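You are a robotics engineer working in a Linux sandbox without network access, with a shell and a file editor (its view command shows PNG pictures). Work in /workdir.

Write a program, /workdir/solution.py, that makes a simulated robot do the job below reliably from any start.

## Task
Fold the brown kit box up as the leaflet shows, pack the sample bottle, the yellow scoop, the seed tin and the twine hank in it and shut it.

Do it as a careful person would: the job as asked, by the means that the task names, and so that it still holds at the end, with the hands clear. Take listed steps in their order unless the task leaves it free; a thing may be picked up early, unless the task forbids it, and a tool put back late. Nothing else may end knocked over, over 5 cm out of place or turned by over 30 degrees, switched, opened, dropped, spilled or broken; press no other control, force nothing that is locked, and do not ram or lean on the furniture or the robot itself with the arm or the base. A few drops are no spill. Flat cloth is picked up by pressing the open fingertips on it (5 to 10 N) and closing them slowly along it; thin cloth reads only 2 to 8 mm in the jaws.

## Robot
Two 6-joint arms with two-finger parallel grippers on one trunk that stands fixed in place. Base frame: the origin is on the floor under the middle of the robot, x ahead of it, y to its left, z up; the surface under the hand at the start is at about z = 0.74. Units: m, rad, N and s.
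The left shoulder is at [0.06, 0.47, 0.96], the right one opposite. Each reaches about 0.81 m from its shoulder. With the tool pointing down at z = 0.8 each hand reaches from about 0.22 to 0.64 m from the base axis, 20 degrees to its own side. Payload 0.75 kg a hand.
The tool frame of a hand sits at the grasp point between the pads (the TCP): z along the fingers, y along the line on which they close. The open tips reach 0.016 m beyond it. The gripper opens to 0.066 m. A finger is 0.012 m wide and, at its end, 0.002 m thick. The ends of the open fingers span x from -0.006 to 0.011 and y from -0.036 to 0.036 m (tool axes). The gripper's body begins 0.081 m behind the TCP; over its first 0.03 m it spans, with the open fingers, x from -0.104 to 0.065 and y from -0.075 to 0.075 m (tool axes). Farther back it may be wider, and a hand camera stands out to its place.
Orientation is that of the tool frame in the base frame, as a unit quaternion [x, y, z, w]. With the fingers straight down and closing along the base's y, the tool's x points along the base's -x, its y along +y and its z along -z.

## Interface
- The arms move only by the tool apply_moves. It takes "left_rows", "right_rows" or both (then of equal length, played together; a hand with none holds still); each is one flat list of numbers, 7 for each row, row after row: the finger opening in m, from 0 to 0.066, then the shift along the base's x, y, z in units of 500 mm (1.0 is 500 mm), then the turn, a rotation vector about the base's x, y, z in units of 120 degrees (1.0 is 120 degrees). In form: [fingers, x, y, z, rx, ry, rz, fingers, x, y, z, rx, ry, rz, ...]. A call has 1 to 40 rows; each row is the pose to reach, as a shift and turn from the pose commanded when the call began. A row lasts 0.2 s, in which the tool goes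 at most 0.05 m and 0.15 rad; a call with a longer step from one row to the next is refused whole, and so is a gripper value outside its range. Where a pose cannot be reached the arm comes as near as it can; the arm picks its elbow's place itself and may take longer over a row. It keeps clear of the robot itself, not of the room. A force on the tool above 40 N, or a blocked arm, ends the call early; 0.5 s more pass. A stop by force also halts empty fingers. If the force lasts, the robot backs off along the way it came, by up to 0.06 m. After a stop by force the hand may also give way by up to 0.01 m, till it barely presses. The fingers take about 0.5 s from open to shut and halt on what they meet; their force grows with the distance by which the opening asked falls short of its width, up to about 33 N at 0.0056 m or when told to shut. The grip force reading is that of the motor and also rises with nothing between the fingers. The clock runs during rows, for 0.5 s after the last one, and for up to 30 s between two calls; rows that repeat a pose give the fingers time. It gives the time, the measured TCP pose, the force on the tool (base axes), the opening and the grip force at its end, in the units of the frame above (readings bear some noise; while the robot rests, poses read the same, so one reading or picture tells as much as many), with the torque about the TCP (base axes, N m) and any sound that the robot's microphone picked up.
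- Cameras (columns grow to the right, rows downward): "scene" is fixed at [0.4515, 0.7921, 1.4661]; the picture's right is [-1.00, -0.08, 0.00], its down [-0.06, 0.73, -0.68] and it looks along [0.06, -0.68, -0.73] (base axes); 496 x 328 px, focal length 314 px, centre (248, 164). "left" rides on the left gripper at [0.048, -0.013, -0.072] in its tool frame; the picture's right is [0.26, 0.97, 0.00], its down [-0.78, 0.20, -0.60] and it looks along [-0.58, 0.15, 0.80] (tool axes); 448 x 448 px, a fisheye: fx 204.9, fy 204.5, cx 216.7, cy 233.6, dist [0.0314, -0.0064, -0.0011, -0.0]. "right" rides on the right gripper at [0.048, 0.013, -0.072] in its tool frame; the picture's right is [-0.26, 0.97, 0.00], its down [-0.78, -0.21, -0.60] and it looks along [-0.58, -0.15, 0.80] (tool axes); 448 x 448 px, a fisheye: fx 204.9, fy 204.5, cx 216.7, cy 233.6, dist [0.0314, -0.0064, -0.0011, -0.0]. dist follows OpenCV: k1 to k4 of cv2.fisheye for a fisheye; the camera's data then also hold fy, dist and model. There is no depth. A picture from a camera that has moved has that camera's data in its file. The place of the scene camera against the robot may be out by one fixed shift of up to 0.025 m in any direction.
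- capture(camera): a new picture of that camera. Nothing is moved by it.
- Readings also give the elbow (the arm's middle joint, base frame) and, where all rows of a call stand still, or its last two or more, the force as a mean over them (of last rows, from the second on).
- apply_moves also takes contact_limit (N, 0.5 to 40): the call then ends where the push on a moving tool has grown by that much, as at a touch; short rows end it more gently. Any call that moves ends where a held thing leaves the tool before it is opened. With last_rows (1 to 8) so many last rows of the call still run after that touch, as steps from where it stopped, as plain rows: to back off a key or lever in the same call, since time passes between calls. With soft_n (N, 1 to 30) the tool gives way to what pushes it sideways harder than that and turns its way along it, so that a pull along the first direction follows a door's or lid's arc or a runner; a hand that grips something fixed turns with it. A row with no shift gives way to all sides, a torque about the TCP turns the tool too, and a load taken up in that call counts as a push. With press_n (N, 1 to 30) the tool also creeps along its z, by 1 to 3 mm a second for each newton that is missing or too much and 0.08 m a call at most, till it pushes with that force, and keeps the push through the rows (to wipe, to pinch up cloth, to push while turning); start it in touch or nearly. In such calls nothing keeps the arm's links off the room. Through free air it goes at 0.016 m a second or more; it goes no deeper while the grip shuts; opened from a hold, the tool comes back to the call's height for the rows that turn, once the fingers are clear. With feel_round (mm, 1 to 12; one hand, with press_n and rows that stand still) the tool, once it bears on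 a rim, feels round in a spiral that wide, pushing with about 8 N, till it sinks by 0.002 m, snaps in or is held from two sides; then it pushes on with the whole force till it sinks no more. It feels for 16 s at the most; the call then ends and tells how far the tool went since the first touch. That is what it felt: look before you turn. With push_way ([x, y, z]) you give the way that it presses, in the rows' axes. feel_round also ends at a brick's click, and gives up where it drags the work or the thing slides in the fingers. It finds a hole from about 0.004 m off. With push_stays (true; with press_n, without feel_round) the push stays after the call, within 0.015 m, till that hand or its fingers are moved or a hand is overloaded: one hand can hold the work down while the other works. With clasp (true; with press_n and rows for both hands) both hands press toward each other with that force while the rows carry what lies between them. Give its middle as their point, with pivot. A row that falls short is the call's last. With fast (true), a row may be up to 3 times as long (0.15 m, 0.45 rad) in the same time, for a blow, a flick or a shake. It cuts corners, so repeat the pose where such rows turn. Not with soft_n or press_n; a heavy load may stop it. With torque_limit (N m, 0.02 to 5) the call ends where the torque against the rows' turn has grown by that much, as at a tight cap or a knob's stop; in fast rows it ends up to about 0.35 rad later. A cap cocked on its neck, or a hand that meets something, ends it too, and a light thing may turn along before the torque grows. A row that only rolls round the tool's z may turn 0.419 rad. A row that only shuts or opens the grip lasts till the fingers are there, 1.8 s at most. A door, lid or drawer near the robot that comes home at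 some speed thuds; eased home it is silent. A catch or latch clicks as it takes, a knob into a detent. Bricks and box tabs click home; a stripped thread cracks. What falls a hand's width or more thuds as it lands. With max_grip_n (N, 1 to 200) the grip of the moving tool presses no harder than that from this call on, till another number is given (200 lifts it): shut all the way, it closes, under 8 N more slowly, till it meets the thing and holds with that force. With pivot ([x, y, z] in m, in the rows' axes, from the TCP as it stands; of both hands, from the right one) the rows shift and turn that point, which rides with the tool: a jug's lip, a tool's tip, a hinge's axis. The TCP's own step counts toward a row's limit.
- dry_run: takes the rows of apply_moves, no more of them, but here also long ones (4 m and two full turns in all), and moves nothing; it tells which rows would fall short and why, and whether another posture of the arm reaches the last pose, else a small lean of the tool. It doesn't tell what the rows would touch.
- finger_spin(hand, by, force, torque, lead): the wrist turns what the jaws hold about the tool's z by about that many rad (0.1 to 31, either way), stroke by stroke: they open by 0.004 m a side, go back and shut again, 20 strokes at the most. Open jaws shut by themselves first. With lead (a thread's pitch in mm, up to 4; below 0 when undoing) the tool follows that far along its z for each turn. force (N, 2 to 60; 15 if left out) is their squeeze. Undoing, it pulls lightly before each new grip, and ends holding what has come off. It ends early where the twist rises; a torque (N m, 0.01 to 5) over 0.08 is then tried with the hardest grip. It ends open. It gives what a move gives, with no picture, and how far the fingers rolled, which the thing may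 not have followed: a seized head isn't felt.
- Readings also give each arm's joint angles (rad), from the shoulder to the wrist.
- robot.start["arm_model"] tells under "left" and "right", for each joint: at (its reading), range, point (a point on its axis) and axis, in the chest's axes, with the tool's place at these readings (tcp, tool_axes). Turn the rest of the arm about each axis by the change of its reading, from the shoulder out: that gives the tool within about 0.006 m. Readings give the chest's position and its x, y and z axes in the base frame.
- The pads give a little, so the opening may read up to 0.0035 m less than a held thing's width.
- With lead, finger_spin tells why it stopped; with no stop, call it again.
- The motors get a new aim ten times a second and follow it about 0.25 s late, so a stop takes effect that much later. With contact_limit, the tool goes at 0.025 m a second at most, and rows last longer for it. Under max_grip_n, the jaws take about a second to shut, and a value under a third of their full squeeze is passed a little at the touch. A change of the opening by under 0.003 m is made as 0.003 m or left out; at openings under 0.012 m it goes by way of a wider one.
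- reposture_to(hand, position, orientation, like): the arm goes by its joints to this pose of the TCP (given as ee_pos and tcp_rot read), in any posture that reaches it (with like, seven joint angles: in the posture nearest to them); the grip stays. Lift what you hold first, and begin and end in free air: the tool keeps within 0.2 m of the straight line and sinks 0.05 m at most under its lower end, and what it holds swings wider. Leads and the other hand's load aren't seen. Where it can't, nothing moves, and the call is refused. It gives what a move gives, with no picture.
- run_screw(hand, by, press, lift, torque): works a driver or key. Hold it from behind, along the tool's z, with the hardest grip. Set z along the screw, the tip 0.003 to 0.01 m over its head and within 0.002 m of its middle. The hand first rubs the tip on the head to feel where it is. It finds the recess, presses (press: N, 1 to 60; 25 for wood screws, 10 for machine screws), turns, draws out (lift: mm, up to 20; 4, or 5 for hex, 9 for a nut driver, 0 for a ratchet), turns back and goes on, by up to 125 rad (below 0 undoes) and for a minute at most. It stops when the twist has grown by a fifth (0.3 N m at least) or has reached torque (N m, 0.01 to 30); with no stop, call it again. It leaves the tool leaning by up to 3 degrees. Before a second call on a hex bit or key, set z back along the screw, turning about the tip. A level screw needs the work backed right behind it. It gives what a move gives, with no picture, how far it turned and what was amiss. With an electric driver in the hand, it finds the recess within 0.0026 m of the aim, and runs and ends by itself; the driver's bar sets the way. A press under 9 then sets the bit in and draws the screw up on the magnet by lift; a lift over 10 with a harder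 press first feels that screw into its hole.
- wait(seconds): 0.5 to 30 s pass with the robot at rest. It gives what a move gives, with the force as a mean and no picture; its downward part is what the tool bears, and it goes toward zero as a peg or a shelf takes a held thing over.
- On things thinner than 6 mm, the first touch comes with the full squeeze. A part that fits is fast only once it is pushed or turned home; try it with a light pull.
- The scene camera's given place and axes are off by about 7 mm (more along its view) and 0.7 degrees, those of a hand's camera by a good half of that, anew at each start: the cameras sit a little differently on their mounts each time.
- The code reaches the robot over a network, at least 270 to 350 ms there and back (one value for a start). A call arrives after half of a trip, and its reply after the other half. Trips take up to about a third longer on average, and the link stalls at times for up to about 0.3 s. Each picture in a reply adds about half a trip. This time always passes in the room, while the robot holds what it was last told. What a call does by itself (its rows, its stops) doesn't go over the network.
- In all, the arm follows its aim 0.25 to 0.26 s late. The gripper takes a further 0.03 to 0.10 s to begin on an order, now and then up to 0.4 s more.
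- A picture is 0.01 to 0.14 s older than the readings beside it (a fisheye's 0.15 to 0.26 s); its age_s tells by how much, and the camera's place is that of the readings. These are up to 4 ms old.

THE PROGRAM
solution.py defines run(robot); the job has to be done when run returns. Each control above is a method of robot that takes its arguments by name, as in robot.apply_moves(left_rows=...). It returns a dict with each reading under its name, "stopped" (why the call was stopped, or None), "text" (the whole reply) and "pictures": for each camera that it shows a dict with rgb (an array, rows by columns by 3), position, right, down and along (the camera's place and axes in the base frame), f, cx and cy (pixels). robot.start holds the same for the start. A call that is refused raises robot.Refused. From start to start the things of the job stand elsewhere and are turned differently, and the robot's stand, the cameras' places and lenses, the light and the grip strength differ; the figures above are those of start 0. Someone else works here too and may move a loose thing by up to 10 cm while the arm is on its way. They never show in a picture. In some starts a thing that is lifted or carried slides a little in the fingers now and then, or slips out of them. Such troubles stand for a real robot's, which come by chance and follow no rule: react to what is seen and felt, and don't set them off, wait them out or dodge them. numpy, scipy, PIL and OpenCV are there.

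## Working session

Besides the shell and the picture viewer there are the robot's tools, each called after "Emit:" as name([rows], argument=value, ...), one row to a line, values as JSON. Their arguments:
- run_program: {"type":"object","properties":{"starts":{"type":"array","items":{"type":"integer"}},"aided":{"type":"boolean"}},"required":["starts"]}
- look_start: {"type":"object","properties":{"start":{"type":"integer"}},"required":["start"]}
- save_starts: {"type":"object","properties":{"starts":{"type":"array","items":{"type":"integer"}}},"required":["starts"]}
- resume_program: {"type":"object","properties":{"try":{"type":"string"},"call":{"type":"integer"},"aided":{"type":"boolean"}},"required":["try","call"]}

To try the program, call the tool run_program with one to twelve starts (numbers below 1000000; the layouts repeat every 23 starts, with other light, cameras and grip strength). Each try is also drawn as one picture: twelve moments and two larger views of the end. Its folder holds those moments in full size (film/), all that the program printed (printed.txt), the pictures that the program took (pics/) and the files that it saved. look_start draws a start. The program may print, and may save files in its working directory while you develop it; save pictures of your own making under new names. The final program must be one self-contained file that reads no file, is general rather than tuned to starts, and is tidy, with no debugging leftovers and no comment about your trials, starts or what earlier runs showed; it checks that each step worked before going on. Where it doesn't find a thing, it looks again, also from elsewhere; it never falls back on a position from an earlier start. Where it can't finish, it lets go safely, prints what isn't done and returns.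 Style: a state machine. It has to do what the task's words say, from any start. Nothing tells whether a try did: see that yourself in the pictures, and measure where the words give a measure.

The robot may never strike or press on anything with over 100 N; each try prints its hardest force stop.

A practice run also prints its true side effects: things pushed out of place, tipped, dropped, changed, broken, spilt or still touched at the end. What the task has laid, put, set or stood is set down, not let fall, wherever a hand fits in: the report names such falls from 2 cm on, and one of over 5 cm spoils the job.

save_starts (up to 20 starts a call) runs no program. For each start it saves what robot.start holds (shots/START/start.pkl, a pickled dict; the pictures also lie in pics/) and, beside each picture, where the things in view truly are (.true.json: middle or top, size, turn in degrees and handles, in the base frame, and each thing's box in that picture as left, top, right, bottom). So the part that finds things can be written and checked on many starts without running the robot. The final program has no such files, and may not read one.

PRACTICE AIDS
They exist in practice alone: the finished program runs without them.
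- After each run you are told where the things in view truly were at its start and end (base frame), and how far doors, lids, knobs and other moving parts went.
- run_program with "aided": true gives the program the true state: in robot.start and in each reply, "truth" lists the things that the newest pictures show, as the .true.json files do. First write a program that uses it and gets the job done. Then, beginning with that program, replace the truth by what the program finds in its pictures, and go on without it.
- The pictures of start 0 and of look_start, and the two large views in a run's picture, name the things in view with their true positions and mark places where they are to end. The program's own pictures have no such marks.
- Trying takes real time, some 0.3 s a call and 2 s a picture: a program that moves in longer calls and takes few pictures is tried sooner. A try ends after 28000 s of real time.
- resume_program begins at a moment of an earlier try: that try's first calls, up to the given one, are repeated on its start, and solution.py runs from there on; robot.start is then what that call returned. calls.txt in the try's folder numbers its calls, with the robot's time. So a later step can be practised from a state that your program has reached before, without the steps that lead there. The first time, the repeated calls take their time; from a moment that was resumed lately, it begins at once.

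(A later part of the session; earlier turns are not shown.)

```bash
cd /workdir
for k in 2 5; do echo "== $k"; head -24 runs/069_start$k/out.txt | cut -c1-150; done
```

```text
== 2
layout 2
drag  c9 t20+10 
fold_up left side psi126 r393 c14 t31+42 ls=72 
  ! stopped in row 6 (left hand): the force on the tool passed its limit at 40 N (the readings
press_flat left side psi126 r394 c34 t72+28 ls=82 lfe=-3 lbe=-3 
carry  c48 t101+17 
  ! stopped in row 3 (left hand): the force on the tool passed its limit at 46 N (the readings
fold_up right side psi89 r459 c55 t118+49 rs=12 
  ! stopped in row 3 (left hand): the force on the tool passed its limit at 48 N (the readings
fold_up right side psi89 r460 c82 t167+20 rs=17 
fold_up right side psi91 r456 c94 t187+28 rs=71 
  ! stopped in row 5 (left hand): the force on the tool passed its limit at 40 N (the readings
press_flat right side psi92 r457 c108 t215+30 rs=86 rbe=-12 rfe=-12 
carry  c123 t245+15 
  ! stopped in row 6 (left hand): the force on the tool passed its limit at 40 N (the readings
press_flat left side psi88 r467 c130 t260+29 ls=85 lfe=-7 lbe=-7 
carry  c144 t289+18 
turn_ear right front ear c157 t320+20 rfe=86 
turn_ear left front ear c164 t340+22 lfe=86 
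fold_up inner psi68 r426 c171 t362+80 
fold_up inner psi69 r429 c220 t443+88 
fold_up inner psi69 r429 c273 t531+86 
fold_up inner psi69 r428 c326 t617+85 
fold_up inner psi69 r428 c379 t702+86 
== 5
layout 5
  ! stopped in row 2 (left hand): the force on the tool passed its limit at 46 N (the readings
fold_up left side psi59 r419 c9 t20+20 TROUBLE stopped in row 2 (left hand): the force on the tool 
RECOVER stopped in row 2 (left hand): the force on the too
survey  c23 t46+5 ls=16(-16) 
fold_up left side psi62 r412 c27 t51+46 ls=73 
carry  c49 t97+12 
  ! stopped in row 4 (left hand): the force on the tool passed its limit at 40 N (the readings
press_flat left side psi86 r390 c54 t109+29 ls=84 lfe=-8 lbe=-8 
carry  c69 t138+16 
fold_up right side psi133 r379 c76 t155+44 rs=70 
  ! stopped in row 4 (left hand): the force on the tool passed its limit at 40 N (the readings
press_flat right side psi134 r378 c97 t199+31 rs=83 rfe=-4 rbe=-4 
carry  c112 t230+17 
turn_ear right front ear c123 t256+25 rfe=86 
turn_ear left front ear c131 t281+23 lfe=86 
fold_up inner psi70 r431 c138 t304+83 
fold_up inner psi70 r431 c189 t387+85 
fold_up inner psi70 r431 c242 t472+86 
fold_up inner psi70 r431 c295 t558+86 
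fold_up inner psi70 r431 c348 t644+85 
fold_up inner psi70 r432 c401 t730+85 
fold_up inner psi70 r430 c454 t815+85 
fold_up inner psi70 r429 c507 t900+89 
```

```bash
cd /workdir && n=$(grep -n "^fold_up inner" runs/069_start5/det.txt | head -1 | cut -d: -f1); sed -n "$((n-42)),$((n))p" runs/069_start5/det.txt | cut -c1-130
```

```text
   c148 land l 0,-94,2 1,-159,-2 e1 F24/24 g65.0/66/0
 #35 land  446,348,157 d-9,2,1 t0 0.1s
   c150 bite l 0,-97,1 0,-159,-2 e3 F26/20 g61.6/59/6
   c151 bite l 1,-99,1 0,-157,-2 e3 F23/17 g57.7/56/6
   c152 bite l 0,-101,1 0,-156,-3 e4 F24/18 g55.4/53/6
   c153 bite l 1,-103,0 0,-156,-2 e5 F26/19 g52.3/50/8
   c154 bite l 1,-104,0 0,-155,-2 e5 F24/16 g51.7/47/14
   c155 fold_up l 0,-103,9 -0,-169,4 e1 F15/3 g65.5/66/0
   c156 land l -0,-94,3 -0,-158,-3 e1 F24/24 g64.5/66/0
 #36 land  447,348,157 d-8,2,1 t0 0.2s
   c158 bite l 0,-95,3 0,-157,-2 e1 F26/22 g61.9/60/6
   c159 bite l 0,-97,2 0,-156,-2 e2 F29/20 g59.0/57/6
   c160 bite l 1,-100,2 1,-156,-2 e3 F24/16 g55.6/53/7
   c161 bite l 1,-102,2 0,-155,-2 e4 F24/16 g53.6/50/7
   c162 bite l 1,-105,1 1,-155,-2 e5 F31/19 g50.7/47/8
   c163 fold_up l 1,-104,10 1,-169,4 e1 F14/4 g66.0/66/0
   c164 land l -1,-94,4 -1,-158,-2 e2 F28/27 g64.7/66/0
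 #37 land  446,348,157 d-9,2,1 t0 0.2s
   c166 bite l -2,-97,4 -2,-157,-2 e2 F22/17 g61.1/59/6
   c167 bite l -2,-98,3 -2,-155,-2 e2 F28/19 g58.0/56/6
   c168 bite l -2,-100,3 -2,-155,-2 e3 F24/18 g55.4/53/7
   c169 bite l -1,-103,2 -2,-155,-2 e4 F28/18 g52.5/50/8
   c170 bite l -1,-106,2 -2,-155,-2 e5 F23/14 g49.9/46/8
   c171 fold_up l -2,-104,12 -2,-170,4 e2 F15/3 g65.8/66/0
   c172 land l -0,-96,5 -0,-160,-3 e4 F28/28 g64.5/66/0
 #38 land  448,348,157 d-7,2,1 t0 rs=83(+7) 0.2s
   c174 bite l 1,-99,4 1,-157,-2 e2 F21/18 g58.8/57/5
   c175 bite l 1,-101,4 1,-156,-2 e2 F27/20 g55.6/54/5
   c176 bite l 1,-103,4 1,-155,-2 e3 F23/18 g53.0/51/6
   c177 bite l 1,-105,3 1,-155,-2 e4 F31/20 g50.7/48/8
   c178 bite l 1,-108,3 1,-155,-2 e5 F28/16 g47.6/45/8
   c179 fold_up l 1,-106,13 1,-171,5 e2 F15/2 g65.8/66/0
   c180 land l -0,-93,5 -1,-158,-2 e3 F26/24 g65.0/66/0
 #39 land  448,348,157 d-7,2,1 t0 rs=83(+7) 0.1s
   c182 bite l -2,-96,5 -2,-158,-2 e3 F28/25 g61.9/59/6
   c183 bite l -2,-99,4 -2,-157,-2 e4 F26/23 g58.0/56/6
   c184 bite l -2,-101,4 -2,-156,-2 e4 F28/21 g55.1/53/6
   c185 bite l -2,-103,3 -2,-156,-2 e5 F28/21 g52.8/50/7
   c186 bite l -1,-106,3 -2,-155,-2 e6 F29/19 g49.9/47/8
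   c187 fold_up l -1,-104,10 -1,-169,2 e2 F16/3 g65.8/66/0
   c188 leave l -0,-22,131 -1,-88,131 e0 F16/-4 g65.8/66/0
 #40 leave  448,346,157 d-7,-0,1 t0 0.2s
fold_up inner psi70 r431 c138 t304+83 
```

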